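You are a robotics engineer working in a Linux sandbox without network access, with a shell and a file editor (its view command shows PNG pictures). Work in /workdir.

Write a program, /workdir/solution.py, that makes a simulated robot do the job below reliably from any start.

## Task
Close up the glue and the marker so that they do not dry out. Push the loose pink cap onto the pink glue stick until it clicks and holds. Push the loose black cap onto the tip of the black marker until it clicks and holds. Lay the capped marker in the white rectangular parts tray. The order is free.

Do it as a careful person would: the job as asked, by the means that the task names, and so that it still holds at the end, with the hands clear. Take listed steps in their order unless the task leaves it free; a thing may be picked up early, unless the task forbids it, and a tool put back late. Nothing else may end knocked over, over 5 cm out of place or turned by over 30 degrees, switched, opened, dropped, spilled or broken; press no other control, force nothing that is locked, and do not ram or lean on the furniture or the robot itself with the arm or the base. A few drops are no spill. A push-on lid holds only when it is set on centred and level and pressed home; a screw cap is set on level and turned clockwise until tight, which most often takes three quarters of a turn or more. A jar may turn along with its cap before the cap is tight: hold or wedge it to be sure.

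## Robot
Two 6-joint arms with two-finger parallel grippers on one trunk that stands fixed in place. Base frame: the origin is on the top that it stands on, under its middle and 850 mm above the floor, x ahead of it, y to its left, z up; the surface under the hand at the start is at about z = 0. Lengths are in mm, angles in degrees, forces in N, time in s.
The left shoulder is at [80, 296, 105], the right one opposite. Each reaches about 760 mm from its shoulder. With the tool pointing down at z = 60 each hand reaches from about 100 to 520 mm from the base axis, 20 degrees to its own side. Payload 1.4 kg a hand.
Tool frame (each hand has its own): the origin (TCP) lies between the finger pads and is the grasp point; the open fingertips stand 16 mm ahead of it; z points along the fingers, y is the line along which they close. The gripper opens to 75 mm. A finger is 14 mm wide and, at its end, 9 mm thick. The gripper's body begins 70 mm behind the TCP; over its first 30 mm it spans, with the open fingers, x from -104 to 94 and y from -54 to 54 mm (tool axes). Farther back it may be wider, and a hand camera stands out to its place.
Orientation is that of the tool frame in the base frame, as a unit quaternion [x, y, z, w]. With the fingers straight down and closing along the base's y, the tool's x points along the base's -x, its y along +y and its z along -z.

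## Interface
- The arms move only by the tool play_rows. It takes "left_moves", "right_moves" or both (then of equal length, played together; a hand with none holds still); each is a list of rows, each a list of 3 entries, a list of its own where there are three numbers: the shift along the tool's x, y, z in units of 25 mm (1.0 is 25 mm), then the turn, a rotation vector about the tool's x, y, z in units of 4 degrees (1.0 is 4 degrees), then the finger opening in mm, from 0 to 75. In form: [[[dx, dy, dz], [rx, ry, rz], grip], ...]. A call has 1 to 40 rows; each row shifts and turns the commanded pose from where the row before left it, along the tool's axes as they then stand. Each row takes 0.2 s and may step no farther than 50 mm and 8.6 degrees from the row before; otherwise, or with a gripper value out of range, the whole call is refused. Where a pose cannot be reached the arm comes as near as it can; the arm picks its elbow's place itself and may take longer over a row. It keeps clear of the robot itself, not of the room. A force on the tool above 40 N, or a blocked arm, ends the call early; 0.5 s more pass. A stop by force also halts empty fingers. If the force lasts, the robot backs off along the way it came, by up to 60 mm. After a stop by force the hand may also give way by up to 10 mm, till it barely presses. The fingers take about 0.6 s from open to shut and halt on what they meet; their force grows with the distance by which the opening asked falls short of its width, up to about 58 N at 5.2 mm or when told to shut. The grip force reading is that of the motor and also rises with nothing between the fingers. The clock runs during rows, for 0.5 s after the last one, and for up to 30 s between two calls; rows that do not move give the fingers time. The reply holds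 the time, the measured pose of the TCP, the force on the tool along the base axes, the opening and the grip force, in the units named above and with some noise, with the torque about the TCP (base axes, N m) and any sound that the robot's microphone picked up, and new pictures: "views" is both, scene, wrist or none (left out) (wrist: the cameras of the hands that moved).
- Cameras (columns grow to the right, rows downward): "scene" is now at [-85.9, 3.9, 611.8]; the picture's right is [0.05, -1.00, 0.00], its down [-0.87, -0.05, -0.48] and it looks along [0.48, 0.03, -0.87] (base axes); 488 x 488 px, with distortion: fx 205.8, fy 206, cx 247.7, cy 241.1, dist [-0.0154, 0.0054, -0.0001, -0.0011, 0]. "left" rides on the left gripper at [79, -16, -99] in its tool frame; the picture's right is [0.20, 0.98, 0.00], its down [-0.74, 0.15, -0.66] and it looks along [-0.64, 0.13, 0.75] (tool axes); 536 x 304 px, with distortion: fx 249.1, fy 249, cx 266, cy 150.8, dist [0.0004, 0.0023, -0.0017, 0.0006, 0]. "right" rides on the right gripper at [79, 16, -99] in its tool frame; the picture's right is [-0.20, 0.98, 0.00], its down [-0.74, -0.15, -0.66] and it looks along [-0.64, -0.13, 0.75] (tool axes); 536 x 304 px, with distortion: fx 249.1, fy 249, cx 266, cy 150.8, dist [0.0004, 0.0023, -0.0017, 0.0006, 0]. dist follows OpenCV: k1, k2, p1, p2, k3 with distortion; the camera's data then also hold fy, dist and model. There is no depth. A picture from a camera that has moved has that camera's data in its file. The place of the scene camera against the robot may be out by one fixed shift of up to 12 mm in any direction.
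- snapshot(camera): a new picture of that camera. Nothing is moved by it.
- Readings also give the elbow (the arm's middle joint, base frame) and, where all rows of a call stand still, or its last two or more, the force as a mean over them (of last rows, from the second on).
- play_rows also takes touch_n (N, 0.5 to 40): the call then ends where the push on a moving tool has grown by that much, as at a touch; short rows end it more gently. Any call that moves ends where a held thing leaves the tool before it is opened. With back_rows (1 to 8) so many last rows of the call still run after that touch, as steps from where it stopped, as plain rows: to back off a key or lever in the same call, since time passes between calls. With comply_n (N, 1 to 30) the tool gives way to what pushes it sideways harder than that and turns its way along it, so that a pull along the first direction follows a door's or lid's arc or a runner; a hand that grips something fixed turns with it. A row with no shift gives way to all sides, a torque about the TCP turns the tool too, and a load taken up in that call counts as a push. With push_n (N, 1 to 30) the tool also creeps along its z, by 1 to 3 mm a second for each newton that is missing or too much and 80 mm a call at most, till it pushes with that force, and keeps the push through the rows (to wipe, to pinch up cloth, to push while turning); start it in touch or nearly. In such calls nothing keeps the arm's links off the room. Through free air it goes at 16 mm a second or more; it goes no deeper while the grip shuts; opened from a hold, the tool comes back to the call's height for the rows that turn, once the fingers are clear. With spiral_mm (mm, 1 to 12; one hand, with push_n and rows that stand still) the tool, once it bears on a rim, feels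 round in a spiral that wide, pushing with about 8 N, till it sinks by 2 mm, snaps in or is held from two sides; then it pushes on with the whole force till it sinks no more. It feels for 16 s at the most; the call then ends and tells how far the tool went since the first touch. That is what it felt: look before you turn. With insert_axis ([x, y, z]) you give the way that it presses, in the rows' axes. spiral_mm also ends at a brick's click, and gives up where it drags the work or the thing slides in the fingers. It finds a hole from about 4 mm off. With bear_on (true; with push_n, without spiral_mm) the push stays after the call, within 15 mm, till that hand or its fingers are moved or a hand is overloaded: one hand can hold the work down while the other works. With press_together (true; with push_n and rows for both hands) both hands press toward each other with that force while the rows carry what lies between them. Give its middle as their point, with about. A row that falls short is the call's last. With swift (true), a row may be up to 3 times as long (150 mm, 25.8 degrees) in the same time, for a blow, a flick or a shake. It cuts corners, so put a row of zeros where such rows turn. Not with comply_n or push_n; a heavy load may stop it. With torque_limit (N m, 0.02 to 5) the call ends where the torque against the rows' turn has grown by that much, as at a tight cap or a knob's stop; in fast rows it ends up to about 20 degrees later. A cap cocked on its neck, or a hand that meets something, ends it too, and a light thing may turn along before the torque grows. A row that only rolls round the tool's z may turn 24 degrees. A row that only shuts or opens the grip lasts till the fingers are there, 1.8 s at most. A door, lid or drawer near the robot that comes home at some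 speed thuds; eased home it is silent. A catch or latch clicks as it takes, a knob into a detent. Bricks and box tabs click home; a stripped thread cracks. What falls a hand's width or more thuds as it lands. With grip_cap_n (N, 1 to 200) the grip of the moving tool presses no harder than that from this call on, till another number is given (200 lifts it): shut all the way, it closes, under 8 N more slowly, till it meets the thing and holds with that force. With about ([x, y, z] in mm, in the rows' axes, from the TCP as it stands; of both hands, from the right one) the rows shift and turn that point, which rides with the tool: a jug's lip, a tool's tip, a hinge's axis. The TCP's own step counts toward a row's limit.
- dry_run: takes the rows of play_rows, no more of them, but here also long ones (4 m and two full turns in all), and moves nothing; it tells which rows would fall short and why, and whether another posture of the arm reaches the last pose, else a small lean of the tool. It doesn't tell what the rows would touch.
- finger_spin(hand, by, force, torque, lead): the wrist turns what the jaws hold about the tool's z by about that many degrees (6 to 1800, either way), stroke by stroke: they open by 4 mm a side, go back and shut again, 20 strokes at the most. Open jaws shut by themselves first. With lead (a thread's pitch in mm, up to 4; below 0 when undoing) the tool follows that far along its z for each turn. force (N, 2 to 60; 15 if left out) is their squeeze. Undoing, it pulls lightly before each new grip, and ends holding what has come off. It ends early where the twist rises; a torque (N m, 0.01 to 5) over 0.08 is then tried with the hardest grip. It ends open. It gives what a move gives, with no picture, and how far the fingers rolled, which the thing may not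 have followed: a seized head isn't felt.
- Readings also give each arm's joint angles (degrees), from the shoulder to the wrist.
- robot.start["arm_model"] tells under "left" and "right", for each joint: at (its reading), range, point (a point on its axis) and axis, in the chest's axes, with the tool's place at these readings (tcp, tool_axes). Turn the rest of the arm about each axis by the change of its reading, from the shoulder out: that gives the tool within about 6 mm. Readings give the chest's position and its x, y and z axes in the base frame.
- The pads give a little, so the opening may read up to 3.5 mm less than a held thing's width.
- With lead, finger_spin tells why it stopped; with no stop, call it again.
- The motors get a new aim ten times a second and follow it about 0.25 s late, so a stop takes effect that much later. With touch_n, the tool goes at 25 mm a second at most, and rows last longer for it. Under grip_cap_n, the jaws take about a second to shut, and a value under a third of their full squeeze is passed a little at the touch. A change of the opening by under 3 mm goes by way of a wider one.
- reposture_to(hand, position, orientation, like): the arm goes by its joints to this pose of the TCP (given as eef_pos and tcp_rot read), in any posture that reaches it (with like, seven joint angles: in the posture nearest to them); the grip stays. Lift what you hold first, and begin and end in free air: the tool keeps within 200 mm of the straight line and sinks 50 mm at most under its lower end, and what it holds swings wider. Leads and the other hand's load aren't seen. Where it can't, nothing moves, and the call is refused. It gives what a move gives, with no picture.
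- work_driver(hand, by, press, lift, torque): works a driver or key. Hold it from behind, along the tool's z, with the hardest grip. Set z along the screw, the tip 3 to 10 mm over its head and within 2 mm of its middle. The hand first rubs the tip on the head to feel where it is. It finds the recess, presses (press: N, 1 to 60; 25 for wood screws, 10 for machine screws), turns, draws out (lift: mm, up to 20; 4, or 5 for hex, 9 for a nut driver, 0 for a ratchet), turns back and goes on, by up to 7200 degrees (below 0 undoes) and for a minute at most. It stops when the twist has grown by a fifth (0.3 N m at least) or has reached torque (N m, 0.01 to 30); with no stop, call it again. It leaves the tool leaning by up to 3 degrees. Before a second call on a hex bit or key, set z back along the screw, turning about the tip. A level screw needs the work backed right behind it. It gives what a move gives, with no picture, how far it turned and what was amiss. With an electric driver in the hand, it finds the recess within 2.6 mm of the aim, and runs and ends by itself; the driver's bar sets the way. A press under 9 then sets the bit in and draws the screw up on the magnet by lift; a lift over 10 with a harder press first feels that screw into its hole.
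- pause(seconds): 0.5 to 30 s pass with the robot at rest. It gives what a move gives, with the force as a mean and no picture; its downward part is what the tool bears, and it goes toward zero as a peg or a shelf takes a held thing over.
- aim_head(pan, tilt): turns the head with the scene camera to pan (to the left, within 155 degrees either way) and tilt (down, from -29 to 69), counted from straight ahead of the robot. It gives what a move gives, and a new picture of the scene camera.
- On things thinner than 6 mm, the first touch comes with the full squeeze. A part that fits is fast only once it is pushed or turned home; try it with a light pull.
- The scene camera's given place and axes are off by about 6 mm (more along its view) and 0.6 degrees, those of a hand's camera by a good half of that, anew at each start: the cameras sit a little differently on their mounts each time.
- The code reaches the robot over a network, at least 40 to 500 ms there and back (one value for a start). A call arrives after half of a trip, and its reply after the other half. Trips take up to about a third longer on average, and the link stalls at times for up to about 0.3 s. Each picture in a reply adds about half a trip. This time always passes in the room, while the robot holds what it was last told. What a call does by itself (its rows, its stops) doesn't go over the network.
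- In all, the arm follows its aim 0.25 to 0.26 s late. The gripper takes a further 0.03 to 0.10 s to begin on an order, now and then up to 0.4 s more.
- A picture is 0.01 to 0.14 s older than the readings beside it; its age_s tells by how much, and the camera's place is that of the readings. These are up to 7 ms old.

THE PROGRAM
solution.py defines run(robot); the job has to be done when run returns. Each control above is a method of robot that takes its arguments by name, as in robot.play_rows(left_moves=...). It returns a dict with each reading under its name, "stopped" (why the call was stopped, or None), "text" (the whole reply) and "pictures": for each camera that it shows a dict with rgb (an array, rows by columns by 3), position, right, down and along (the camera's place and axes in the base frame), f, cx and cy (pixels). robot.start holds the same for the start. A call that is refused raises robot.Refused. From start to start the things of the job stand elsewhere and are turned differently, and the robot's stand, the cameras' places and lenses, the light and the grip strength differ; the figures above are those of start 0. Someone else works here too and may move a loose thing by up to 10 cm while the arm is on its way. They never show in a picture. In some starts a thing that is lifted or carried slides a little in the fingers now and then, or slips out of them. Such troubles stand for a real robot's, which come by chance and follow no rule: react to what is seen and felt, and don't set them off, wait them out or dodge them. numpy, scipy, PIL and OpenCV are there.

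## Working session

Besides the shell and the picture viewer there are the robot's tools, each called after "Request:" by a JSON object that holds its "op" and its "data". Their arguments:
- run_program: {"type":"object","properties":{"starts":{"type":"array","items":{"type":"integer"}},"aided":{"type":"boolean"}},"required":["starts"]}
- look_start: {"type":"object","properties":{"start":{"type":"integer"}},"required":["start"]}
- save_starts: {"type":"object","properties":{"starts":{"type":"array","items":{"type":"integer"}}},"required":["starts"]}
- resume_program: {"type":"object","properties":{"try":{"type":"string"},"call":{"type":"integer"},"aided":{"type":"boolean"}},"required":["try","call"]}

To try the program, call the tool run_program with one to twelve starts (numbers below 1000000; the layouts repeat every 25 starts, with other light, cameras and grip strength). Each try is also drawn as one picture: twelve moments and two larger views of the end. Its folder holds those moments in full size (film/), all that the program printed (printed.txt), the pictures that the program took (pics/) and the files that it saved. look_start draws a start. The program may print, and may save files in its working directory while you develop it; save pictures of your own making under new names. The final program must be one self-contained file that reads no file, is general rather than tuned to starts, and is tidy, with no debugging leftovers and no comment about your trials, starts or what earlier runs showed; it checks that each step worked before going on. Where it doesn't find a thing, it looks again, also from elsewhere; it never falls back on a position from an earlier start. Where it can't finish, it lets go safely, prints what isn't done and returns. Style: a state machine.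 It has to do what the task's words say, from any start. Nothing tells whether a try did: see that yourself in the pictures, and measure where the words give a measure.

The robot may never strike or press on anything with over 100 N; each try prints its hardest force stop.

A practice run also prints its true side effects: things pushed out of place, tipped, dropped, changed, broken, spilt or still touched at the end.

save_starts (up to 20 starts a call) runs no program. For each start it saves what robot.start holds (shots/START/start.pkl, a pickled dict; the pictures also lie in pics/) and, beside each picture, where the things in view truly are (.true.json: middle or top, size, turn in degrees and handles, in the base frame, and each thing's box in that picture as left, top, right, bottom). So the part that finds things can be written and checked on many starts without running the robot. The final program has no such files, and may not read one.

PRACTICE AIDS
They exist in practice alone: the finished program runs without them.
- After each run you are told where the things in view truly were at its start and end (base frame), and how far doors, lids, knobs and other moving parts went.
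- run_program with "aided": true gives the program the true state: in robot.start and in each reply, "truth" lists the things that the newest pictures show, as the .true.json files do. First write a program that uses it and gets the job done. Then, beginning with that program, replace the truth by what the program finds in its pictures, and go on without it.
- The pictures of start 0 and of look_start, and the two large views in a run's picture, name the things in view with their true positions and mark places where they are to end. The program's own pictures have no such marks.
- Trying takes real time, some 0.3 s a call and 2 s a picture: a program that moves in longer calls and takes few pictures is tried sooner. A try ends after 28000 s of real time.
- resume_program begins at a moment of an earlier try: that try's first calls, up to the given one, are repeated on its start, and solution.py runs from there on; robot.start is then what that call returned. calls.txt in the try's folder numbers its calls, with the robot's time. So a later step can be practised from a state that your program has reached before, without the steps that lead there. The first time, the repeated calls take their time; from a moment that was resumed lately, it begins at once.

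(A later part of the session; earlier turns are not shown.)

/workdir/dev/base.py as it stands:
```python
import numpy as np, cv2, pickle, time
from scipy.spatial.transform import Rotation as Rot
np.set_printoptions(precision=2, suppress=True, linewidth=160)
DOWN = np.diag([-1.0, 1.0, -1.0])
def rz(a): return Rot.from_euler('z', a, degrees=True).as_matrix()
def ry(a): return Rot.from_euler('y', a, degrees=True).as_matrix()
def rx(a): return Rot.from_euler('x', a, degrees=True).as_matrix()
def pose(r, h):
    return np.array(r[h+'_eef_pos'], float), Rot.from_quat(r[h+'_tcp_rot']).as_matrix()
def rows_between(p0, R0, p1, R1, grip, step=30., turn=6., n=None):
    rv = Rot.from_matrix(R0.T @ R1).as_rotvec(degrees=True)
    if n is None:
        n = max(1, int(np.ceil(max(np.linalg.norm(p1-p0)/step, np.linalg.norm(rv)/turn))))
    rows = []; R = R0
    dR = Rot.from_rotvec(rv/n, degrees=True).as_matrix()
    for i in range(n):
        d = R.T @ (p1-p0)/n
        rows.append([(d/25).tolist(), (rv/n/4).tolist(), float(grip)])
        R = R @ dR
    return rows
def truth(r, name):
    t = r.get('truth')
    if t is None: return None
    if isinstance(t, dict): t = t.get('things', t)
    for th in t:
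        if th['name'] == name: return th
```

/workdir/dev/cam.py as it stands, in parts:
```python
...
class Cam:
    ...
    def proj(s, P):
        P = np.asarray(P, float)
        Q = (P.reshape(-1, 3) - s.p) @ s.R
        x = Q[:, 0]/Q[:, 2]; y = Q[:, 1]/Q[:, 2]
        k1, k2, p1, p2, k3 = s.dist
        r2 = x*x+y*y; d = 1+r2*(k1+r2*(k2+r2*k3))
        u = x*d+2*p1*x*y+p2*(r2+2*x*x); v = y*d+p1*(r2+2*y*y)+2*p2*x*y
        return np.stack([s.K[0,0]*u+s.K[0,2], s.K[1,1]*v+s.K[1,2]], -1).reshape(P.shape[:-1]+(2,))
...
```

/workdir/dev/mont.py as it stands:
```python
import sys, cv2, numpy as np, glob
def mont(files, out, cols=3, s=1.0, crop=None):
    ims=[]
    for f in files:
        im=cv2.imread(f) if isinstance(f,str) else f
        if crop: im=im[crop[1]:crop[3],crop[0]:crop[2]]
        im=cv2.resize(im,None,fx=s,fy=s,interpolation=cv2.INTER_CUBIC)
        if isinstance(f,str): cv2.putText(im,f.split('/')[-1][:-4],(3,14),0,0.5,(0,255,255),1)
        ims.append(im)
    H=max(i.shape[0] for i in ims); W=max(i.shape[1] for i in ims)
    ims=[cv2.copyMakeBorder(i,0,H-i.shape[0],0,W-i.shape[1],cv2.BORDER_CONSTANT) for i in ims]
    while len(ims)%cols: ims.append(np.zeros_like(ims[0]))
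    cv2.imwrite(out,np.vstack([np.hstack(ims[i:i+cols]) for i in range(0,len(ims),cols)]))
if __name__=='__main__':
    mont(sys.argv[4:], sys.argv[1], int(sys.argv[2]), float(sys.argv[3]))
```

View /tmp/m.png

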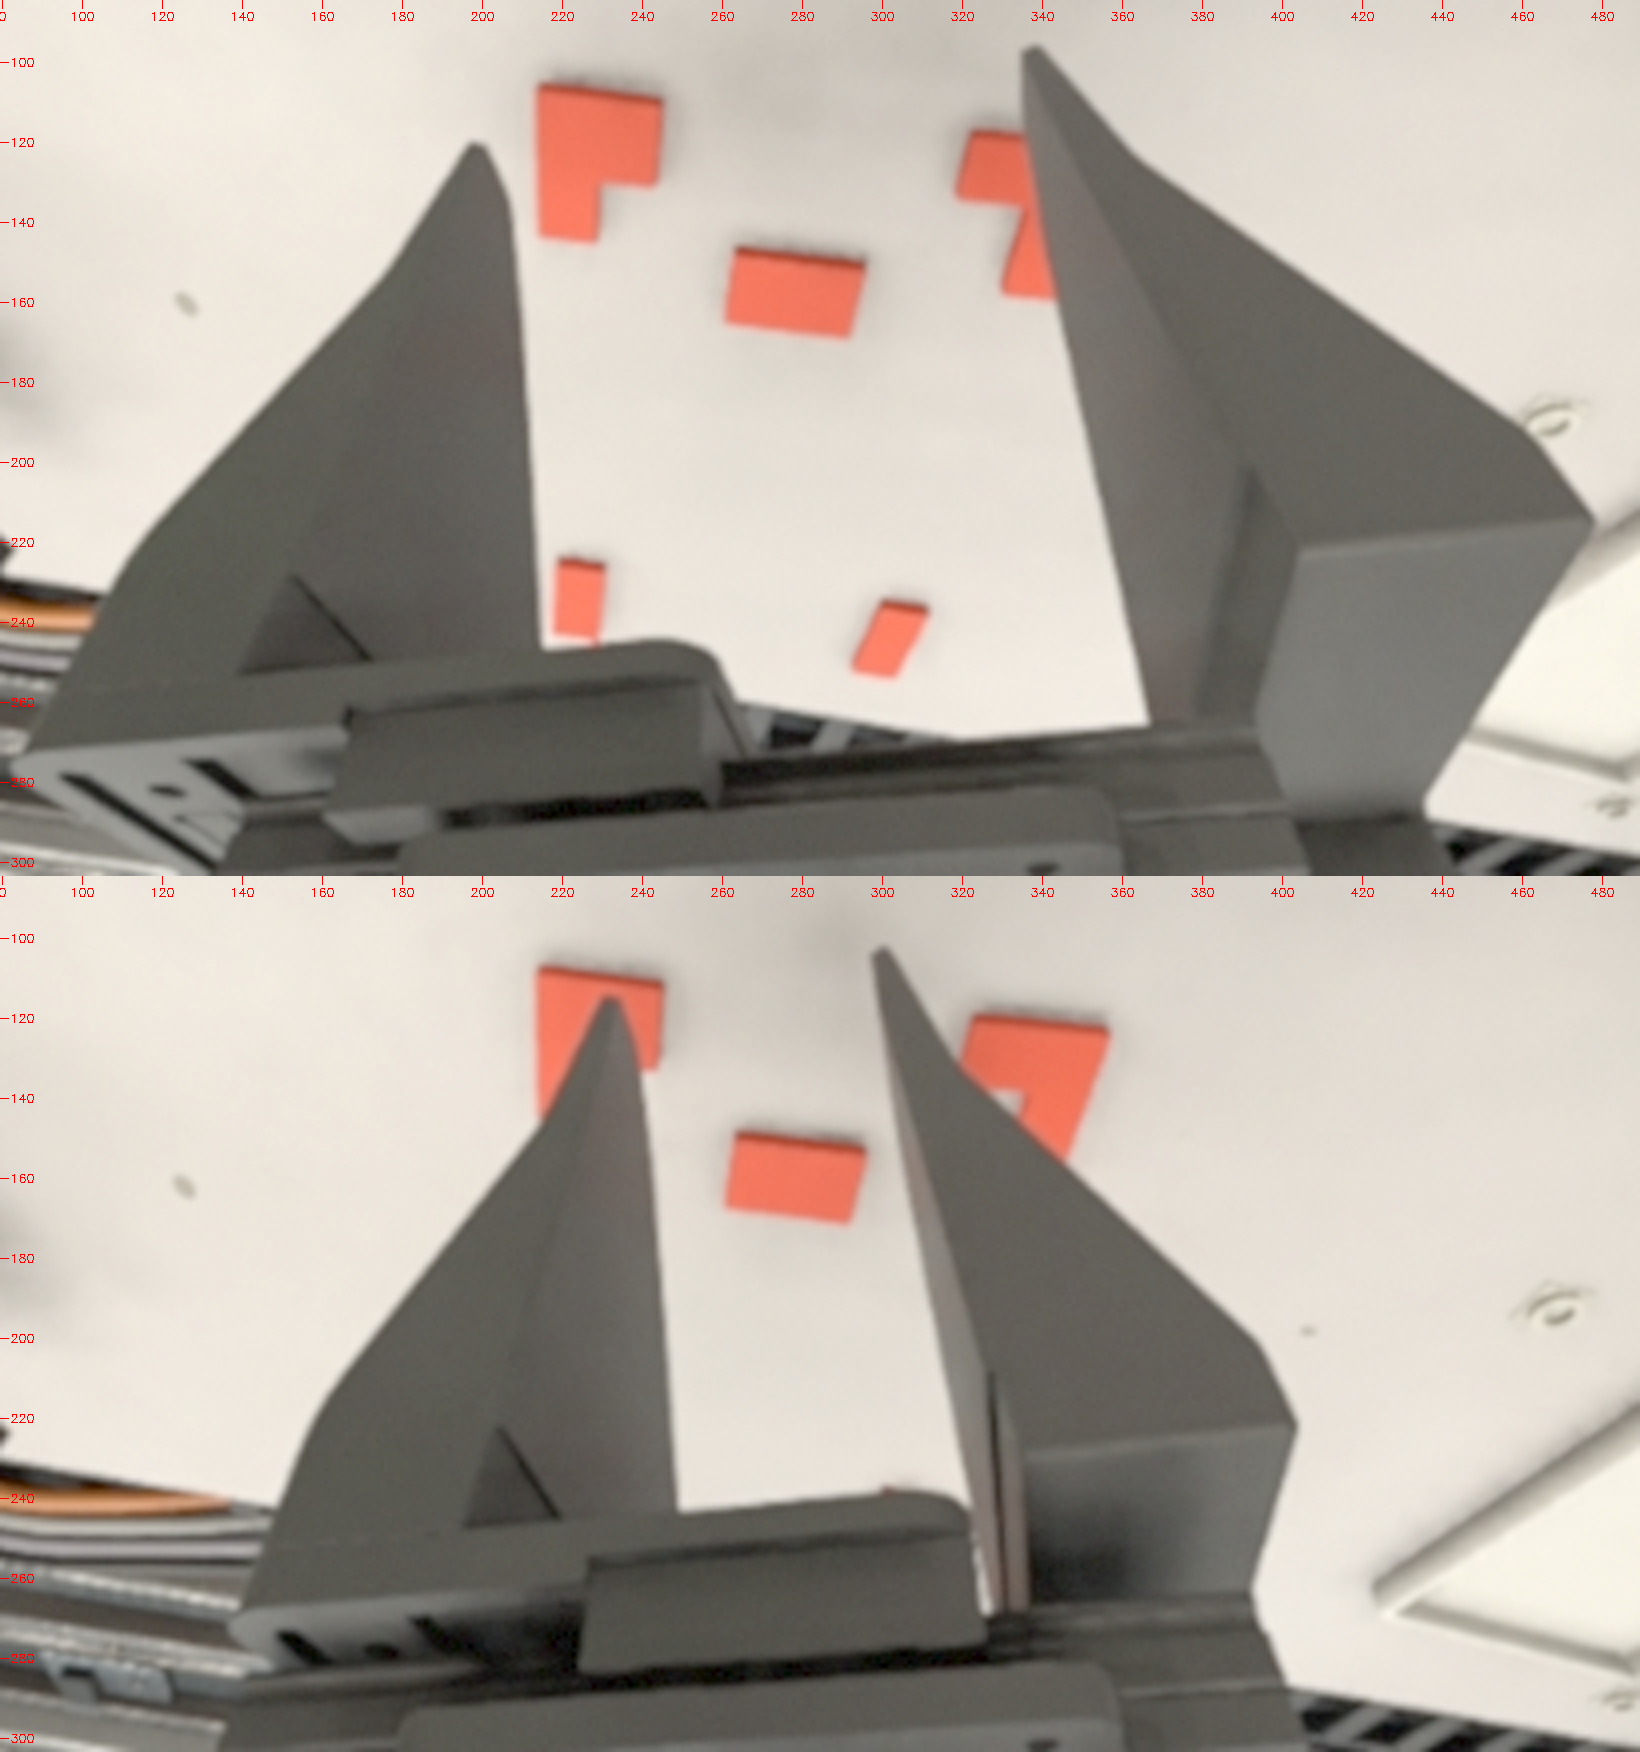

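```bash
cd /workdir; cat > dev/e4.py <<'EOF'
def run(robot):
    r = robot.start
    log = []
    T = {n: np.array(truth(r, n)['centre']) for n in ('glue stick', 'marker', 'marker cap', 'glue cap')}
    cmd = {h: pose(r, h) for h in ('left', 'right')}
    base = {'left': np.array([60, 300.]), 'right': np.array([60, -300.])}
    def go(h, p, R, grip=75, views='wrist', tag='', **kw):
        p = np.array(p, float)
        rows = rows_between(*cmd[h], p, R, grip, step=40, turn=8)
        r = robot.play_rows(**{h+'_moves': rows}, views=views, **kw)
        cmd[h] = (p, R)
        if views != 'none': log.append((h, r, tag))
        return r
    def att(h, p, pitch, yaw=0):
        d = np.array(p[:2]) - base[h]
        return rz(np.degrees(np.arctan2(d[1], d[0]))+yaw) @ ry(-pitch) @ DOWN
    for h, s in (('left', 1), ('right', -1)):
        p = [300, 210*s, 160]
        for g in (75, 50, 25):
            go(h, p, att(h, p, 8, -s*45), g, tag='finger')
    h = 'right'
    c = T['glue cap']; s = T['glue stick']
    go(h, [c[0], c[1], 130], att(h, c, 20), tag='pink')
    go(h, [s[0], s[1], 135], att(h, s, 20), tag='stick')
    go(h, [s[0], s[1], 108], att(h, s, 25), tag='stick')
    go(h, [s[0], s[1], 140], att(h, s, 25), views='none')
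    go(h, [300, -280, 150], att(h, [300, -280], 10), views='none')
    h = 'left'
    d = s[:2]-base[h]; d /= np.linalg.norm(d)
    go(h, [*(s[:2]-d*30), 150], att(h, s, 30), views='none')
    go(h, [*(s[:2]-d*45), 90], att(h, s, 35), tag='stick')
    go(h, [*(s[:2]-d*45), 60], att(h, s, 45), tag='stick')
    go(h, [*(s[:2]-d*45), 140], att(h, s, 30), views='none')
    c = T['marker cap']
    go(h, [c[0], c[1], 140], att(h, c, 10), views='none')
    go(h, [c[0], c[1], 55], att(h, c, 10), tag='black')
    c = T['marker']
    go(h, [c[0], c[1]+15, 70], rz(-90) @ DOWN, tag='marker')
    go(h, [c[0], c[1]+15, 70], rz(0) @ DOWN, tag='marker')
    pickle.dump(log, open('log.pkl', 'wb'))
EOF
cat dev/base.py dev/e4.py > solution.py
```

```text
(no output)
```

Request:
{"op": "run_program", "data": {"starts": [4,5,6,7,13,18], "aided": true}}

```text
start 4: the program ran to its end; ended at 31 s after 19 calls; force stops 0; side effects: none; picture: runs/006_start4/film.png
truly, at the start (base frame, mm): glue stick middle [159.0, 36.0, 44.0], turned -120.0 degrees; marker middle [290.0, 129.0, 8.0], turned 0.0 degrees; piece tray top [556.0, 65.0, 6.0], turned -156.0 degrees; coffee spoon middle [445.0, 343.0, 93.0], turned -111.0 degrees; marker cap middle [320.0, 191.0, 18.0], turned -90.0 degrees; suction tool middle [525.0, -358.0, 60.0], turned -152.0 degrees; cup lid middle [457.0, 390.0, 120.0], turned -100.0 degrees; lid stopper middle [438.0, 398.0, 132.0], turned to 0.0 degrees (shut 0.0, open 80.0); stepped puzzle piece middle [411.0, -162.0, 3.0], turned -174.0 degrees; cup middle [452.0, 382.0, 76.0], turned -100.0 degrees; cup pallet middle [250.0, -355.0, 25.0], turned -90.0 degrees; lid stopper middle [555.0, 379.0, 132.0], turned to 0.0 degrees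 (shut 0.0, open 80.0); puzzle tile middle [435.0, -109.0, 3.0], turned -84.0 degrees; glue cap middle [270.0, -140.0, 19.0], turned -90.0 degrees; coffee spoon middle [596.0, 352.0, 93.0], turned -67.0 degrees; cup lid middle [570.0, 393.0, 120.0], turned -54.0 degrees
truly, at the end (base frame, mm): glue stick middle [159.0, 36.0, 44.0], turned -120.0 degrees; marker middle [290.0, 129.0, 8.0], turned 0.0 degrees; piece tray top [556.0, 65.0, 6.0], turned -156.0 degrees; marker cap middle [320.0, 191.0, 18.0], turned -90.0 degrees; cup pallet middle [250.0, -355.0, 25.0], turned -90.0 degrees; glue cap middle [270.0, -140.0, 19.0], turned -90.0 degrees; stepped puzzle piece middle [411.0, -162.0, 3.0], turned -174.0 degrees; L-shaped puzzle piece middle [399.0, -64.0, 3.0], turned -172.0 degrees; suction tool middle [525.0, -358.0, 60.0], turned -152.0 degrees; coffee spoon middle [445.0, 343.0, 93.0], turned -111.0 degrees; puzzle tile middle [435.0, -109.0, 3.0], turned -84.0 degrees; puzzle tray middle [556.0, 65.0, 8.0], turned -156.0 degrees; cup middle [452.0, 382.0, 76.0], turned -100.0 degrees; cup lid middle [457.0, 390.0, 120.0], turned -100.0 degrees; puzzle bar middle [579.0, -38.0, 3.0], turned -178.0 degrees; puzzle bar middle [588.0, -146.0, 3.0], turned -176.0 degrees
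truly, parts that move: lid stopper turns from 0 (shut) to 80 (open) degrees: 0 at the start, 0 to 0 on the way, 0 at the end; lid stopper turns from 0 (shut) to 80 (open) degrees: 0 at the start, 0 to 0 on the way, 0 at the end; lid stopper turns from 0 (shut) to 80 (open) degrees: 0 at the start, 0 to 0 on the way, 0 at the end

start 5: the program ran to its end; ended at 31 s after 19 calls; force stops 0; side effects: none; picture: runs/006_start5/film.png
truly, at the start (base frame, mm): glue stick middle [182.0, -41.0, 44.0], turned -88.0 degrees; marker middle [290.0, 79.0, 8.0], turned 0.0 degrees; piece tray top [435.0, 108.0, 6.0], turned -142.0 degrees; coffee spoon middle [445.0, 293.0, 93.0], turned -111.0 degrees; cup lid middle [457.0, 340.0, 120.0], turned -100.0 degrees; lid stopper middle [438.0, 348.0, 132.0], turned to 0.0 degrees (shut 0.0, open 80.0); cup middle [452.0, 332.0, 76.0], turned -100.0 degrees; stepped puzzle piece middle [411.0, -212.0, 3.0], turned -174.0 degrees; marker cap middle [320.0, 141.0, 18.0], turned -90.0 degrees; puzzle tray middle [435.0, 108.0, 8.0], turned -142.0 degrees; suction tool middle [525.0, -408.0, 60.0], turned -152.0 degrees; puzzle tile middle [435.0, -159.0, 3.0], turned -84.0 degrees; lid stopper middle [555.0, 329.0, 132.0], turned to 0.0 degrees (shut 0.0, open 80.0); glue cap middle [270.0, -190.0, 19.0], turned -90.0 degrees; cup pallet middle [250.0, -405.0, 25.0], turned -90.0 degrees; cup lid middle [570.0, 343.0, 120.0], turned -54.0 degrees
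truly, at the end (base frame, mm): glue stick middle [182.0, -41.0, 44.0], turned -88.0 degrees; marker middle [285.0, 167.0, 8.0], turned 0.0 degrees; piece tray top [435.0, 108.0, 6.0], turned -142.0 degrees; marker cap middle [320.0, 141.0, 18.0], turned -90.0 degrees; puzzle tray middle [435.0, 108.0, 8.0], turned -142.0 degrees; glue cap middle [270.0, -190.0, 19.0], turned -90.0 degrees; cup pallet middle [250.0, -405.0, 25.0], turned -90.0 degrees; stepped puzzle piece middle [411.0, -212.0, 3.0], turned -174.0 degrees; puzzle tile middle [435.0, -159.0, 3.0], turned -84.0 degrees; L-shaped puzzle piece middle [399.0, -114.0, 3.0], turned -172.0 degrees; coffee spoon middle [445.0, 293.0, 93.0], turned -111.0 degrees; suction tool middle [525.0, -408.0, 60.0], turned -152.0 degrees; cup middle [452.0, 332.0, 76.0], turned -100.0 degrees; cup lid middle [457.0, 340.0, 120.0], turned -100.0 degrees; puzzle bar middle [588.0, -196.0, 3.0], turned -176.0 degrees; puzzle bar middle [579.0, -88.0, 3.0], turned -178.0 degrees
truly, parts that move: lid stopper turns from 0 (shut) to 80 (open) degrees: 0 at the start, 0 to 0 on the way, 0 at the end; lid stopper turns from 0 (shut) to 80 (open) degrees: 0 at the start, 0 to 0 on the way, 0 at the end; lid stopper turns from 0 (shut) to 80 (open) degrees: 0 at the start, 0 to 0 on the way, 0 at the end

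start 6: the program ran to its end; ended at 34 s after 19 calls; force stops 0; side effects: none; picture: runs/006_start6/film.png
truly, at the start (base frame, mm): glue stick middle [303.0, -30.0, 44.0], turned -14.0 degrees; marker middle [290.0, 129.0, 8.0], turned 0.0 degrees; piece tray top [554.0, 145.0, 4.0], turned -100.0 degrees; coffee spoon middle [445.0, 343.0, 93.0], turned -111.0 degrees; marker cap middle [320.0, 191.0, 18.0], turned -90.0 degrees; suction tool middle [525.0, -358.0, 60.0], turned -152.0 degrees; cup lid middle [457.0, 390.0, 120.0], turned -100.0 degrees; stepped puzzle piece middle [411.0, -162.0, 3.0], turned -174.0 degrees; lid stopper middle [438.0, 398.0, 132.0], turned to 0.0 degrees (shut 0.0, open 80.0); cup middle [452.0, 382.0, 76.0], turned -100.0 degrees; cup pallet middle [250.0, -355.0, 25.0], turned -90.0 degrees; puzzle tray middle [554.0, 145.0, 6.0], turned -100.0 degrees; puzzle tile middle [435.0, -109.0, 3.0], turned -84.0 degrees; lid stopper middle [555.0, 379.0, 132.0], turned to 0.0 degrees (shut 0.0, open 80.0); glue cap middle [270.0, -140.0, 19.0], turned -90.0 degrees; coffee spoon middle [596.0, 352.0, 93.0], turned -67.0 degrees
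truly, at the end (base frame, mm): glue stick middle [303.0, -30.0, 44.0], turned -14.0 degrees; marker middle [290.0, 129.0, 8.0], turned 0.0 degrees; piece tray top [554.0, 145.0, 4.0], turned -100.0 degrees; marker cap middle [320.0, 191.0, 18.0], turned -90.0 degrees; cup pallet middle [250.0, -355.0, 25.0], turned -90.0 degrees; glue cap middle [270.0, -140.0, 19.0], turned -90.0 degrees; stepped puzzle piece middle [411.0, -162.0, 3.0], turned -174.0 degrees; L-shaped puzzle piece middle [399.0, -64.0, 3.0], turned -172.0 degrees; suction tool middle [525.0, -358.0, 60.0], turned -152.0 degrees; coffee spoon middle [445.0, 343.0, 93.0], turned -111.0 degrees; puzzle tile middle [435.0, -109.0, 3.0], turned -84.0 degrees; puzzle tray middle [554.0, 145.0, 6.0], turned -100.0 degrees; cup middle [452.0, 382.0, 76.0], turned -100.0 degrees; cup lid middle [457.0, 390.0, 120.0], turned -100.0 degrees; puzzle bar middle [579.0, -38.0, 3.0], turned -178.0 degrees; puzzle bar middle [588.0, -146.0, 3.0], turned -176.0 degrees
truly, parts that move: lid stopper turns from 0 (shut) to 80 (open) degrees: 0 at the start, 0 to 0 on the way, 0 at the end; lid stopper turns from 0 (shut) to 80 (open) degrees: 0 at the start, 0 to 0 on the way, 0 at the end; lid stopper turns from 0 (shut) to 80 (open) degrees: 0 at the start, 0 to 0 on the way, 0 at the end

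start 7: the program ran to its end; ended at 33 s after 19 calls; force stops 0; side effects: none; picture: runs/006_start7/film.png
truly, at the start (base frame, mm): glue stick middle [201.0, 16.0, 44.0], turned -45.0 degrees; marker middle [290.0, 129.0, 8.0], turned 0.0 degrees; piece tray top [577.0, 163.0, 4.0], turned -173.0 degrees; coffee spoon middle [445.0, 343.0, 93.0], turned -111.0 degrees; marker cap middle [320.0, 191.0, 18.0], turned -90.0 degrees; suction tool middle [525.0, -358.0, 60.0], turned -152.0 degrees; cup lid middle [457.0, 390.0, 120.0], turned -100.0 degrees; stepped puzzle piece middle [411.0, -162.0, 3.0], turned -174.0 degrees; lid stopper middle [438.0, 398.0, 132.0], turned to 0.0 degrees (shut 0.0, open 80.0); cup pallet middle [250.0, -355.0, 25.0], turned -90.0 degrees; cup middle [452.0, 382.0, 76.0], turned -100.0 degrees; puzzle tile middle [435.0, -109.0, 3.0], turned -84.0 degrees; glue cap middle [270.0, -140.0, 19.0], turned -90.0 degrees; lid stopper middle [555.0, 379.0, 132.0], turned to 0.0 degrees (shut 0.0, open 80.0); puzzle tray middle [577.0, 163.0, 6.0], turned -173.0 degrees; coffee spoon middle [596.0, 352.0, 93.0], turned -67.0 degrees
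truly, at the end (base frame, mm): glue stick middle [201.0, 16.0, 44.0], turned -45.0 degrees; marker middle [290.0, 129.0, 8.0], turned 0.0 degrees; piece tray top [577.0, 163.0, 4.0], turned -173.0 degrees; marker cap middle [320.0, 191.0, 18.0], turned -90.0 degrees; cup pallet middle [250.0, -355.0, 25.0], turned -90.0 degrees; glue cap middle [270.0, -140.0, 19.0], turned -90.0 degrees; stepped puzzle piece middle [411.0, -162.0, 3.0], turned -174.0 degrees; L-shaped puzzle piece middle [399.0, -64.0, 3.0], turned -172.0 degrees; suction tool middle [525.0, -358.0, 60.0], turned -152.0 degrees; coffee spoon middle [445.0, 343.0, 93.0], turned -111.0 degrees; puzzle tile middle [435.0, -109.0, 3.0], turned -84.0 degrees; puzzle tray middle [577.0, 163.0, 6.0], turned -173.0 degrees; cup middle [452.0, 382.0, 76.0], turned -100.0 degrees; cup lid middle [457.0, 390.0, 120.0], turned -100.0 degrees; puzzle bar middle [579.0, -38.0, 3.0], turned -178.0 degrees; puzzle bar middle [588.0, -146.0, 3.0], turned -176.0 degrees
truly, parts that move: lid stopper turns from 0 (shut) to 80 (open) degrees: 0 at the start, 0 to 0 on the way, 0 at the end; lid stopper turns from 0 (shut) to 80 (open) degrees: 0 at the start, 0 to 0 on the way, 0 at the end; lid stopper turns from 0 (shut) to 80 (open) degrees: 0 at the start, 0 to 0 on the way, 0 at the end

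start 13: the program ran to its end; ended at 29 s after 19 calls; force stops 0; side effects: none; picture: runs/006_start13/film.png
truly, at the start (base frame, mm): glue stick middle [283.0, -2.0, 44.0], turned -64.0 degrees; marker middle [290.0, 129.0, 8.0], turned 0.0 degrees; piece tray top [567.0, 112.0, 6.0], turned -13.0 degrees; coffee spoon middle [445.0, 343.0, 93.0], turned -111.0 degrees; marker cap middle [320.0, 191.0, 18.0], turned -90.0 degrees; suction tool middle [525.0, -358.0, 60.0], turned -152.0 degrees; cup lid middle [457.0, 390.0, 120.0], turned -100.0 degrees; lid stopper middle [438.0, 398.0, 132.0], turned to 0.0 degrees (shut 0.0, open 80.0); stepped puzzle piece middle [411.0, -162.0, 3.0], turned -174.0 degrees; cup middle [452.0, 382.0, 76.0], turned -100.0 degrees; cup pallet middle [250.0, -355.0, 25.0], turned -90.0 degrees; lid stopper middle [555.0, 379.0, 132.0], turned to 0.0 degrees (shut 0.0, open 80.0); glue cap middle [270.0, -140.0, 19.0], turned -90.0 degrees; puzzle tile middle [435.0, -109.0, 3.0], turned -84.0 degrees; puzzle tray middle [567.0, 112.0, 8.0], turned -13.0 degrees; coffee spoon middle [596.0, 352.0, 93.0], turned -67.0 degrees
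truly, at the end (base frame, mm): glue stick middle [283.0, -2.0, 44.0], turned -64.0 degrees; marker middle [290.0, 129.0, 8.0], turned 0.0 degrees; piece tray top [567.0, 112.0, 6.0], turned -13.0 degrees; marker cap middle [320.0, 191.0, 18.0], turned -90.0 degrees; cup pallet middle [250.0, -355.0, 25.0], turned -90.0 degrees; glue cap middle [270.0, -140.0, 19.0], turned -90.0 degrees; stepped puzzle piece middle [411.0, -162.0, 3.0], turned -174.0 degrees; L-shaped puzzle piece middle [399.0, -64.0, 3.0], turned -172.0 degrees; coffee spoon middle [445.0, 343.0, 93.0], turned -111.0 degrees; suction tool middle [525.0, -358.0, 60.0], turned -152.0 degrees; puzzle tile middle [435.0, -109.0, 3.0], turned -84.0 degrees; puzzle tray middle [567.0, 112.0, 8.0], turned -13.0 degrees; cup middle [452.0, 382.0, 76.0], turned -100.0 degrees; cup lid middle [457.0, 390.0, 120.0], turned -100.0 degrees; puzzle bar middle [579.0, -38.0, 3.0], turned -178.0 degrees; puzzle bar middle [588.0, -146.0, 3.0], turned -176.0 degrees
truly, parts that move: lid stopper turns from 0 (shut) to 80 (open) degrees: 0 at the start, 0 to 0 on the way, 0 at the end; lid stopper turns from 0 (shut) to 80 (open) degrees: 0 at the start, 0 to 0 on the way, 0 at the end; lid stopper turns from 0 (shut) to 80 (open) degrees: 0 at the start, 0 to 0 on the way, 0 at the end

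start 18: the program ran to its end; ended at 31 s after 19 calls; force stops 0; side effects: none; picture: runs/006_start18/film.png
truly, at the start (base frame, mm): glue stick middle [202.0, -58.0, 44.0], turned -109.0 degrees; marker middle [290.0, 129.0, 8.0], turned 0.0 degrees; piece tray top [557.0, 170.0, 6.0], turned 81.0 degrees; coffee spoon middle [445.0, 343.0, 93.0], turned -111.0 degrees; marker cap middle [320.0, 191.0, 18.0], turned -90.0 degrees; suction tool middle [525.0, -358.0, 60.0], turned -152.0 degrees; cup lid middle [457.0, 390.0, 120.0], turned -100.0 degrees; stepped puzzle piece middle [411.0, -162.0, 3.0], turned -174.0 degrees; lid stopper middle [438.0, 398.0, 132.0], turned to 0.0 degrees (shut 0.0, open 80.0); cup pallet middle [250.0, -355.0, 25.0], turned -90.0 degrees; cup middle [452.0, 382.0, 76.0], turned -100.0 degrees; puzzle tray middle [557.0, 170.0, 8.0], turned 81.0 degrees; glue cap middle [270.0, -140.0, 19.0], turned -90.0 degrees; puzzle tile middle [435.0, -109.0, 3.0], turned -84.0 degrees; lid stopper middle [555.0, 379.0, 132.0], turned to 0.0 degrees (shut 0.0, open 80.0); cup lid middle [570.0, 393.0, 120.0], turned -54.0 degrees
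truly, at the end (base frame, mm): glue stick middle [202.0, -58.0, 44.0], turned -109.0 degrees; marker middle [287.0, 207.0, 8.0], turned 0.0 degrees; piece tray top [557.0, 170.0, 6.0], turned 81.0 degrees; marker cap middle [320.0, 191.0, 18.0], turned -90.0 degrees; cup pallet middle [250.0, -355.0, 25.0], turned -90.0 degrees; glue cap middle [270.0, -140.0, 19.0], turned -90.0 degrees; stepped puzzle piece middle [411.0, -162.0, 3.0], turned -174.0 degrees; L-shaped puzzle piece middle [399.0, -64.0, 3.0], turned -172.0 degrees; suction tool middle [525.0, -358.0, 60.0], turned -152.0 degrees; coffee spoon middle [445.0, 343.0, 93.0], turned -111.0 degrees; puzzle tile middle [435.0, -109.0, 3.0], turned -84.0 degrees; puzzle tray middle [557.0, 170.0, 8.0], turned 81.0 degrees; cup middle [452.0, 382.0, 76.0], turned -100.0 degrees; puzzle bar middle [579.0, -38.0, 3.0], turned -178.0 degrees; puzzle bar middle [588.0, -146.0, 3.0], turned -176.0 degrees; cup middle [573.0, 384.0, 76.0], turned -54.0 degrees
truly, parts that move: lid stopper turns from 0 (shut) to 80 (open) degrees: 0 at the start, 0 to 0 on the way, 0 at the end; lid stopper turns from 0 (shut) to 80 (open) degrees: 0 at the start, 0 to 0 on the way, 0 at the end; lid stopper turns from 0 (shut) to 80 (open) degrees: 0 at the start, 0 to 0 on the way, 0 at the end
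```

```bash
cd /workdir; cat > dev/fing.py <<'EOF'
import sys,glob; sys.path.insert(0,'dev')
from base import *; from cam import *
from scipy.optimize import least_squares
from scipy.ndimage import map_coordinates
from mont import mont
NOM=Rot.from_euler('xyz',[-41.04,0,101.68],degrees=True).as_matrix()
M=np.diag([1,-1,1.])
# work in right-hand convention: mirror the left pictures
data=[]
for f in sorted(glob.glob('runs/006_start*/log.pkl')):
    for h,r,tag in pickle.load(open(f,'rb')):
        if tag=='finger': data.append(((f,h),h,r['pictures'][h],r[h+'_opening']))
for i in range(42,45):
    r=pickle.load(open('runs/004_start2/log.pkl','rb'))[i][1]; data.append((('s2','right'),'right',r['pictures']['right'],r['right_opening']))
keys=sorted(set(d[0] for d in data))
def camof(h,pic,x):
    c=Cam(pic); R=NOM.copy(); p=np.array([79,16.3,-99.2])
    if h=='left': R=M@R@np.diag([-1,1,1.]); p=M@p
    c.R=Rot.from_rotvec(x[3:],degrees=True).as_matrix()@R; c.p=p+x[:3]; return c
if __name__=='__main__':
    c=camof('right',data[-1][2],np.zeros(6))
    def tri(a,b,s):
        # a at opening 74.9, b at 35.1
        P=[];D=[]
        for uv,g in((a,74.9),(b,35.1)):
            P.append(c.p-[0,s*g/2,0]); D.append(c.ray(np.array(uv,float)))
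        A=sum(np.eye(3)-np.outer(d,d) for d in D); B=sum((np.eye(3)-np.outer(d,d))@p for p,d in zip(P,D))
        return np.linalg.solve(A,B)
    for n,a,b,s in [('tip in',(335,97),(297.5,103.5),1),('tip out',(339.5,96),(301.5,102),1),('knee',(364,124),(320,133),1),('base',(461,192),(394,202),1),('corner',(478.5,214),(403.5,221),1),('cornerin',(404.5,221.5),(336,228),1),
       ('tip in',(200.5,120.5),(233.5,114.3),-1),('tip out',(197,120),(230.5,114.5),-1),('knee',(176,153),(215,146),-1),('base',(117,218),(162,213),-1),('far',(207,135),(239,128),-1),('end',(82,276),(137,272),-1),('bar',(259,250),(322,243),-1),('notch',(153,228),(204,222.5),-1)]:
        print(n,s,tri(a,b,s))
    ims=[d[2]['rgb'][...,::-1] for d in data[:36:3]]
    mont(ims,'/tmp/m.png',4,0.7)
EOF
python3 dev/fing.py
```

```text
tip in 1 [ 7.8   1.41 19.09]
tip out 1 [ 8.49  3.6  18.44]
knee 1 [ 6.06  9.14 -6.38]
base 1 [  7.44  25.74 -49.59]
corner 1 [  8.58  25.34 -57.81]
cornerin 1 [  7.74   6.02 -57.16]
tip in -1 [ 6.98  0.13 21.11]
tip out -1 [ 8.28 -1.14 19.71]
knee -1 [ 9.66 -5.1  -8.93]
base -1 [  5.54 -23.6  -40.73]
far -1 [-1.67  1.21 18.7 ]
end -1 [  8.09 -22.68 -64.77]
bar -1 [  5.2   36.2  -60.14]
notch -1 [  7.24  -3.69 -48.77]
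```

View /tmp/m.png

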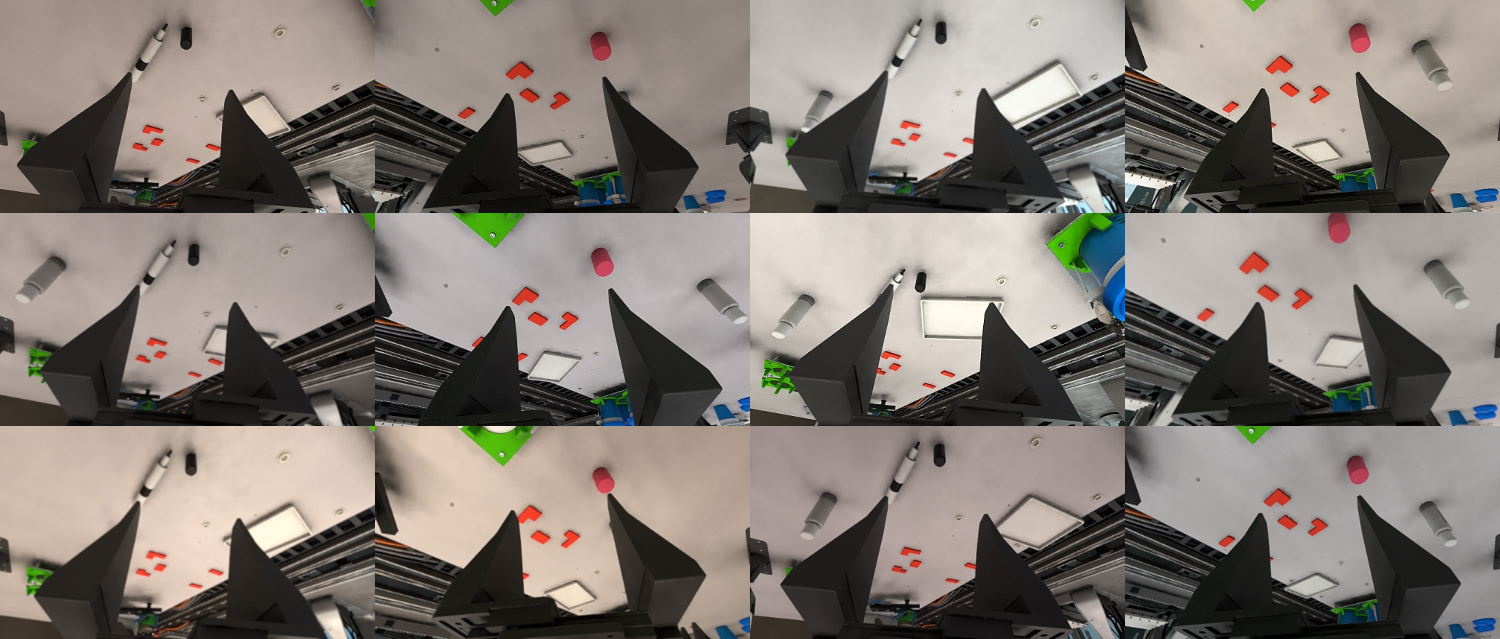

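```bash
cd /workdir; cat > dev/fing2.py <<'EOF'
import sys; sys.path.insert(0,'dev')
from fing import *
for i in range(25):
    s=pickle.load(open(f'shots/{i}/start.pkl','rb'))
    for h in ('left','right'):
        k=(f'runs/006_start{i}/log.pkl',h)
        data.append((k,h,s['pictures'][h],s[h+'_opening']))
keys=sorted(set(d[0] for d in data))
# shape: xn, zt, wB, wC, zC, wD, zD, xE, xF(z=-55), w0, x2(near face slope), zE
S0=np.array([7,18,2.3,7,-7,25,-46,-2,-70,0,0,18.])
def verts(S):
    xn,zt,wB,wC,zC,wD,zD,xE,xF,w0,sl,zE=S
    X=lambda z: xn+sl*(zt-z)/60
    return np.array([[xn,w0,zt],[xn,wB,zt],[X(zC),wC,zC],[X(zD),wD,zD],[xE,w0,zE],[xF,w0,-55]])
# (from,to,t-range,n)
E=[(0,1,0.5,0.5,1),(1,2,0.15,0.9,10),(2,3,0.08,0.85,14),(4,0,0.3,0.7,2),(5,4,0.45,0.93,14)]
def pts(S,h,g):
    V=verts(S); P=[];T=[];sg=[]
    for s in (1,-1):
        W=V.copy(); W[:,1]=s*(g/2+V[:,1])
        for a,b,t0,t1,n in E:
            if a>=4 and s==1 and g<45: continue
            t=np.linspace(t0,t1,n)[:,None]
            P.append(W[a]+(W[b]-W[a])*t); T.append(np.tile((W[b]-W[a])/np.linalg.norm(W[b]-W[a]),(n,1))); sg+= [s]*n
    P=np.vstack(P);T=np.vstack(T); sg=np.array(sg)
    if h=='left': P=P@M;T=T@M; sg=-sg
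    return P,T,sg
def measure(c,gray,P,T,sg,rng):
    uv=c.proj(P); t=c.proj(P+T*.1)-uv; t/=np.linalg.norm(t,axis=1,keepdims=True)
    n=np.c_[t[:,1],-t[:,0]]*sg[:,None]
    o=np.arange(-rng-2,rng+2.01,.25)
    q=uv[:,None]+n[:,None]*o[None,:,None]
    v=map_coordinates(gray,[q[...,1],q[...,0]],order=1,mode='nearest')
    d=v[:,8:]-v[:,:-8]; oo=o[4:-4]
    j=np.argmax(d[:,4:-4],1)+4; k=np.arange(len(j))
    w=np.clip(d-0.5*d[k,j][:,None],0,None)*(np.abs(oo[None]-oo[j][:,None])<2)
    off=(w*oo).sum(1)/(w.sum(1)+1e-9)
    return uv+n*off[:,None],n,d[k,j]
X={k:np.zeros(6) for k in keys}; S=S0.copy()
grays=[cv2.GaussianBlur(d[2]['rgb'].astype(np.float32).mean(2),(0,0),0.6) for d in data]
for it,rng in enumerate((14,10,6,3,2,2,2)):
    obs=[]
    for (k,h,pic,g),gray in zip(data,grays):
        c=camof(h,pic,X[k]); P,T,sg=pts(S,h,g); q,n,st=measure(c,gray,P,T,sg,rng)
        obs.append((q,n,st>25))
    # Gauss-Newton with Schur by brute force
    N=len(S)+6*len(keys); H=np.zeros((N,N)); b=np.zeros(N); allr=[]
    for (k,h,pic,g),(q,n,ok) in zip(data,obs):
        def res(z): return ((camof(h,pic,z[len(S):]).proj(pts(z[:len(S)],h,g)[0])-q)*n).sum(1)[ok]
        z=np.r_[S,X[k]]; r=res(z); J=np.array([(res(z+np.eye(len(z))[i]*1e-3)-r)/1e-3 for i in range(len(z))]).T
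        sc=max(rng/4,.4); w=1/(1+(r/sc)**2)/0.3**2
        idx=np.r_[np.arange(len(S)),len(S)+6*keys.index(k)+np.arange(6)]
        H[np.ix_(idx,idx)]+=J.T@(J*w[:,None]); b[idx]+=J.T@(w*r); allr.append(r)
    sig=np.r_[np.ones(len(S))*(0.01 if it<2 else 5),np.tile([2.5,2.5,2.5,.4,.4,.4],len(keys))]
    z=np.r_[S-S0,np.concatenate([X[k] for k in keys])]
    dz=-np.linalg.solve(H+np.diag(sig**-2),b+z/sig**2)
    S=S+dz[:len(S)]
    for i,k in enumerate(keys): X[k]=X[k]+dz[len(S)+6*i:][:6]
    r=np.concatenate(allr); print(it,len(r),np.median(np.abs(r)),np.mean(np.abs(r)<.5),S)
for h in('left','right'):
    A=np.array([X[k] for k in keys if k[1]==h]); print(h,A.mean(0),A.std(0))
for k in keys:
    if sum(d[0]==k for d in data)>1: print(k,X[k])
print(verts(S))
ims=[]
for i in (0,2,4,5,36,38):
    k,h,pic,g=data[i]; c=camof(h,pic,X[k]); im=cv2.resize(pic['rgb'][80:230,130:400,::-1],None,fx=3,fy=3,interpolation=cv2.INTER_CUBIC)
    for u in c.proj(pts(S,h,g)[0]): cv2.circle(im,tuple(int(round(x)) for x in (u-[130,80]+.5)*3-.5),1,(0,255,0),-1)
    ims.append(im)
mont(ims,'/tmp/m.png',2)
EOF
python3 dev/fing2.py
```

```text
0 5940 3.6771106127002127 0.06515151515151515 [  7.03  17.99   2.38   7.1   -6.99  24.92 -46.04  -2.04 -69.99   0.01  -0.04  18.04]
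1 5996 0.6547502960410847 0.4092728485657105 [  7.01  18.06   2.44   7.13  -7.02  24.85 -46.07  -2.05 -69.96   0.    -0.12  18.07]
2 5907 0.37290539535389033 0.5904858642288809 [  5.36  17.03   2.97   7.54 -10.9   21.93 -47.42  -7.01 -61.28   0.57   1.58  18.43]
3 5879 0.16458211001604786 0.8518455519646199 [  5.37  16.97   2.97   7.56 -11.1   21.96 -47.22  -7.46 -59.77   0.57   1.36  18.53]
4 5856 0.11881744001392242 0.89275956284153 [  5.4   16.89   2.96   7.56 -11.12  22.   -47.21  -7.57 -59.39   0.56   1.22  18.5 ]
5 5875 0.10893640140839028 0.8946382978723404 [  5.42  16.86   2.96   7.56 -11.15  22.   -47.22  -7.63 -59.25   0.56   1.17  18.49]
6 5888 0.10602241683860861 0.8965692934782609 [  5.42  16.85   2.96   7.57 -11.17  21.99 -47.22  -7.66 -59.2    0.56   1.16  18.46]
left [ 0.52 -0.47 -0.08 -0.04 -0.04 -0.14] [2.91 2.12 2.53 0.29 0.23 0.24]
right [-0.54  0.31  0.21 -0.06  0.05  0.03] [2.45 1.72 3.3  0.23 0.24 0.23]
('runs/006_start13/log.pkl', 'left') [-1.36  4.62  2.85 -0.    0.16  0.15]
('runs/006_start13/log.pkl', 'right') [ 2.27  4.31  0.95 -0.44 -0.08 -0.25]
('runs/006_start18/log.pkl', 'left') [-0.95  1.61 -1.75  0.3   0.32 -0.01]
('runs/006_start18/log.pkl', 'right') [ 1.94  1.3  -4.21 -0.06 -0.1  -0.36]
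('runs/006_start4/log.pkl', 'left') [ 0.09  0.15 -0.27  0.28 -0.08  0.07]
('runs/006_start4/log.pkl', 'right') [-2.46  1.36  7.01 -0.16  0.16 -0.2 ]
('runs/006_start5/log.pkl', 'left') [-3.26 -3.71  3.05  0.26 -0.19 -0.36]
('runs/006_start5/log.pkl', 'right') [-0.94  4.21 -0.48 -0.17 -0.1   0.07]
('runs/006_start6/log.pkl', 'left') [-1.1  -1.03  4.78  0.24  0.12  0.31]
('runs/006_start6/log.pkl', 'right') [-1.52 -0.3  -4.1  -0.18 -0.19 -0.36]
('runs/006_start7/log.pkl', 'left') [-2.96  0.64  1.14  0.14  0.15 -0.06]
('runs/006_start7/log.pkl', 'right') [-2.27  1.35 -0.06  0.   -0.2  -0.03]
('s2', 'right') [-1.99 -0.93 -3.21  0.14 -0.01 -0.18]
[[  5.42   0.56  16.85]
 [  5.42   2.96  16.85]
 [  5.97   7.57 -11.17]
 [  6.66  21.99 -47.22]
 [ -7.66   0.56  18.46]
 [-59.2    0.56 -55.  ]]
```

View /tmp/m.png

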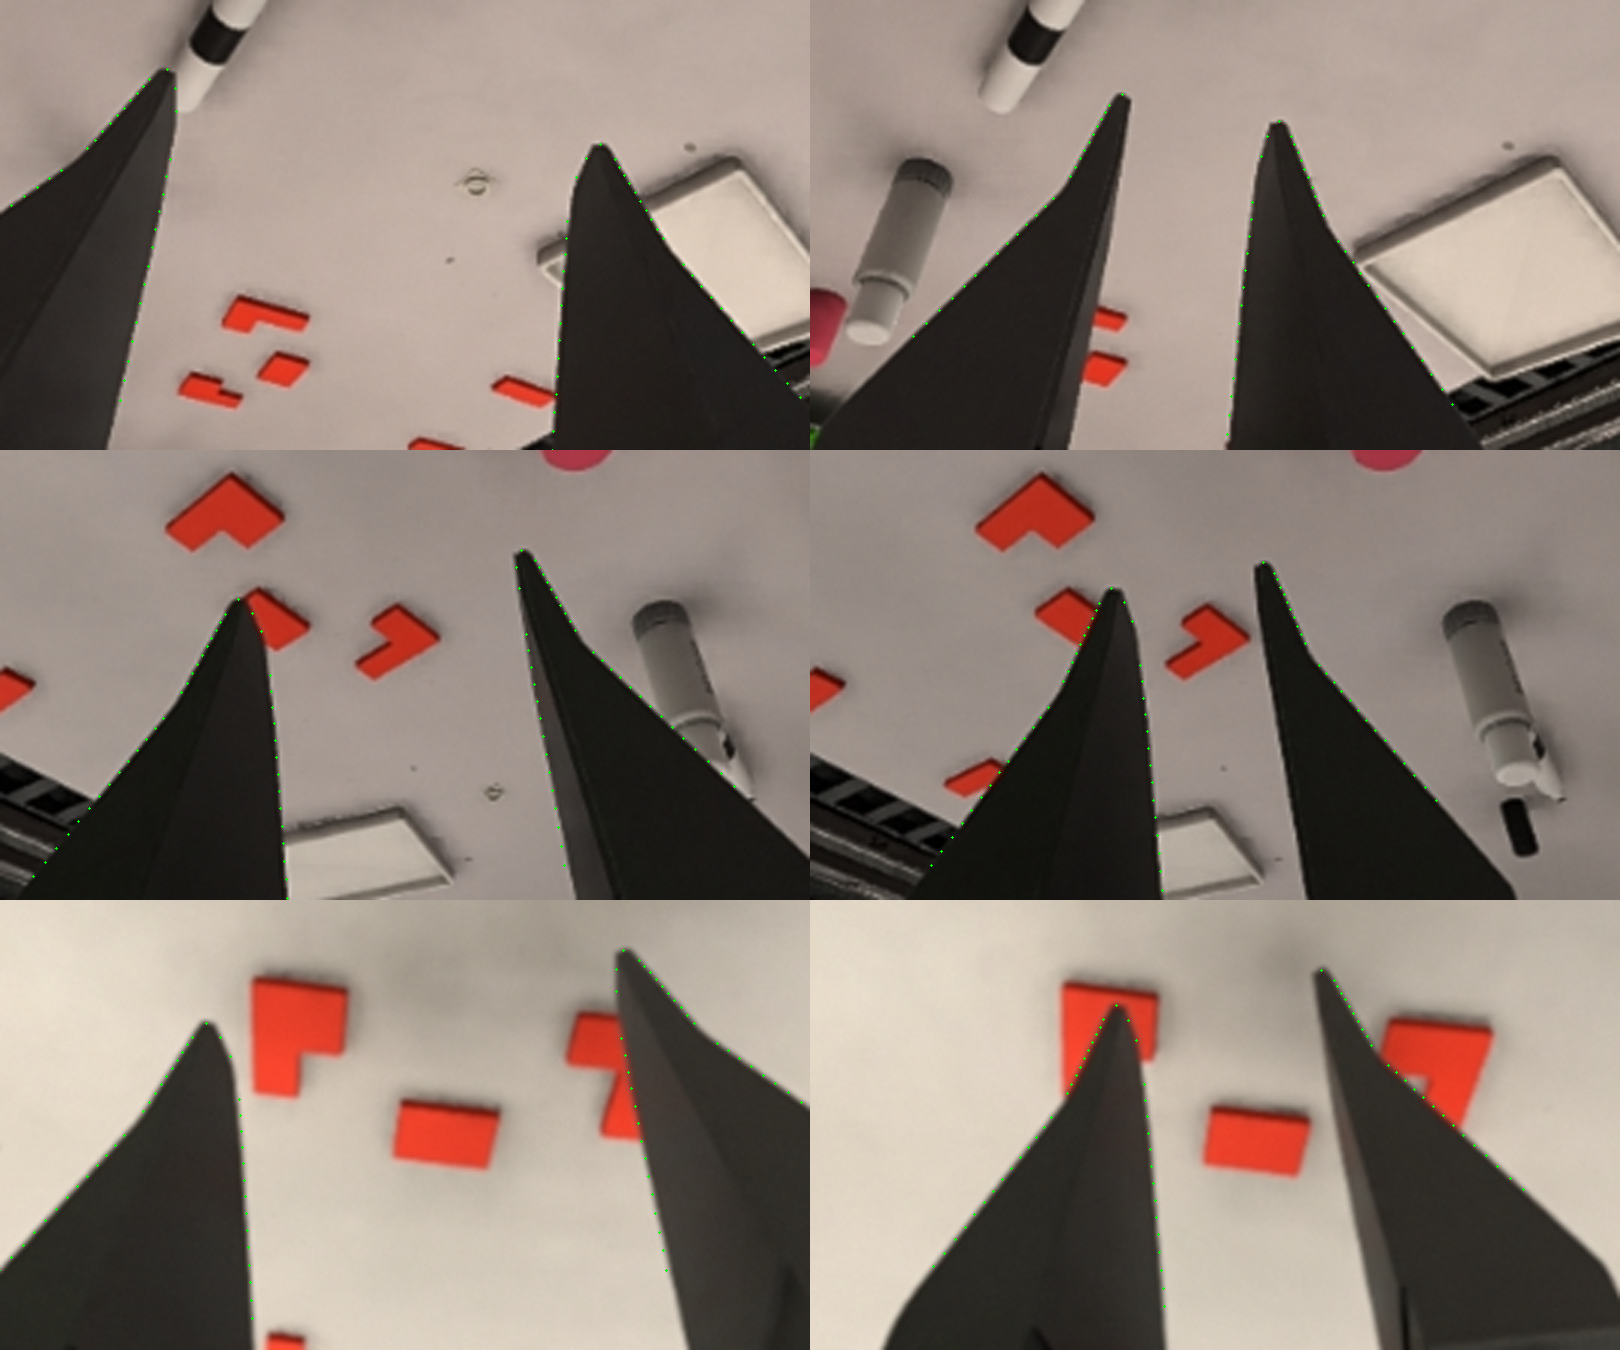

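```bash
cd /workdir; python3 -c "
import sys,glob; sys.path.insert(0,'dev')
from base import *; from cam import *
from mont import mont
ims=[]
for f in sorted(glob.glob('runs/006_start*/log.pkl')):
    for h,r,tag in pickle.load(open(f,'rb')):
        if tag!='stick': continue
        c=Cam(r['pictures'][h]); t=truth(r,'glue stick')
        u=c.proj(np.array(t['centre'])+[0,0,8]).astype(int)
        im=cv2.copyMakeBorder(c.rgb[...,::-1],100,100,100,100,0)[u[1]+100-85:u[1]+100+85,u[0]+100-50:u[0]+100+50]
        ims.append(im)
mont(ims,'/tmp/m.png',8,2.3)
"
```

```text
(no output)
```

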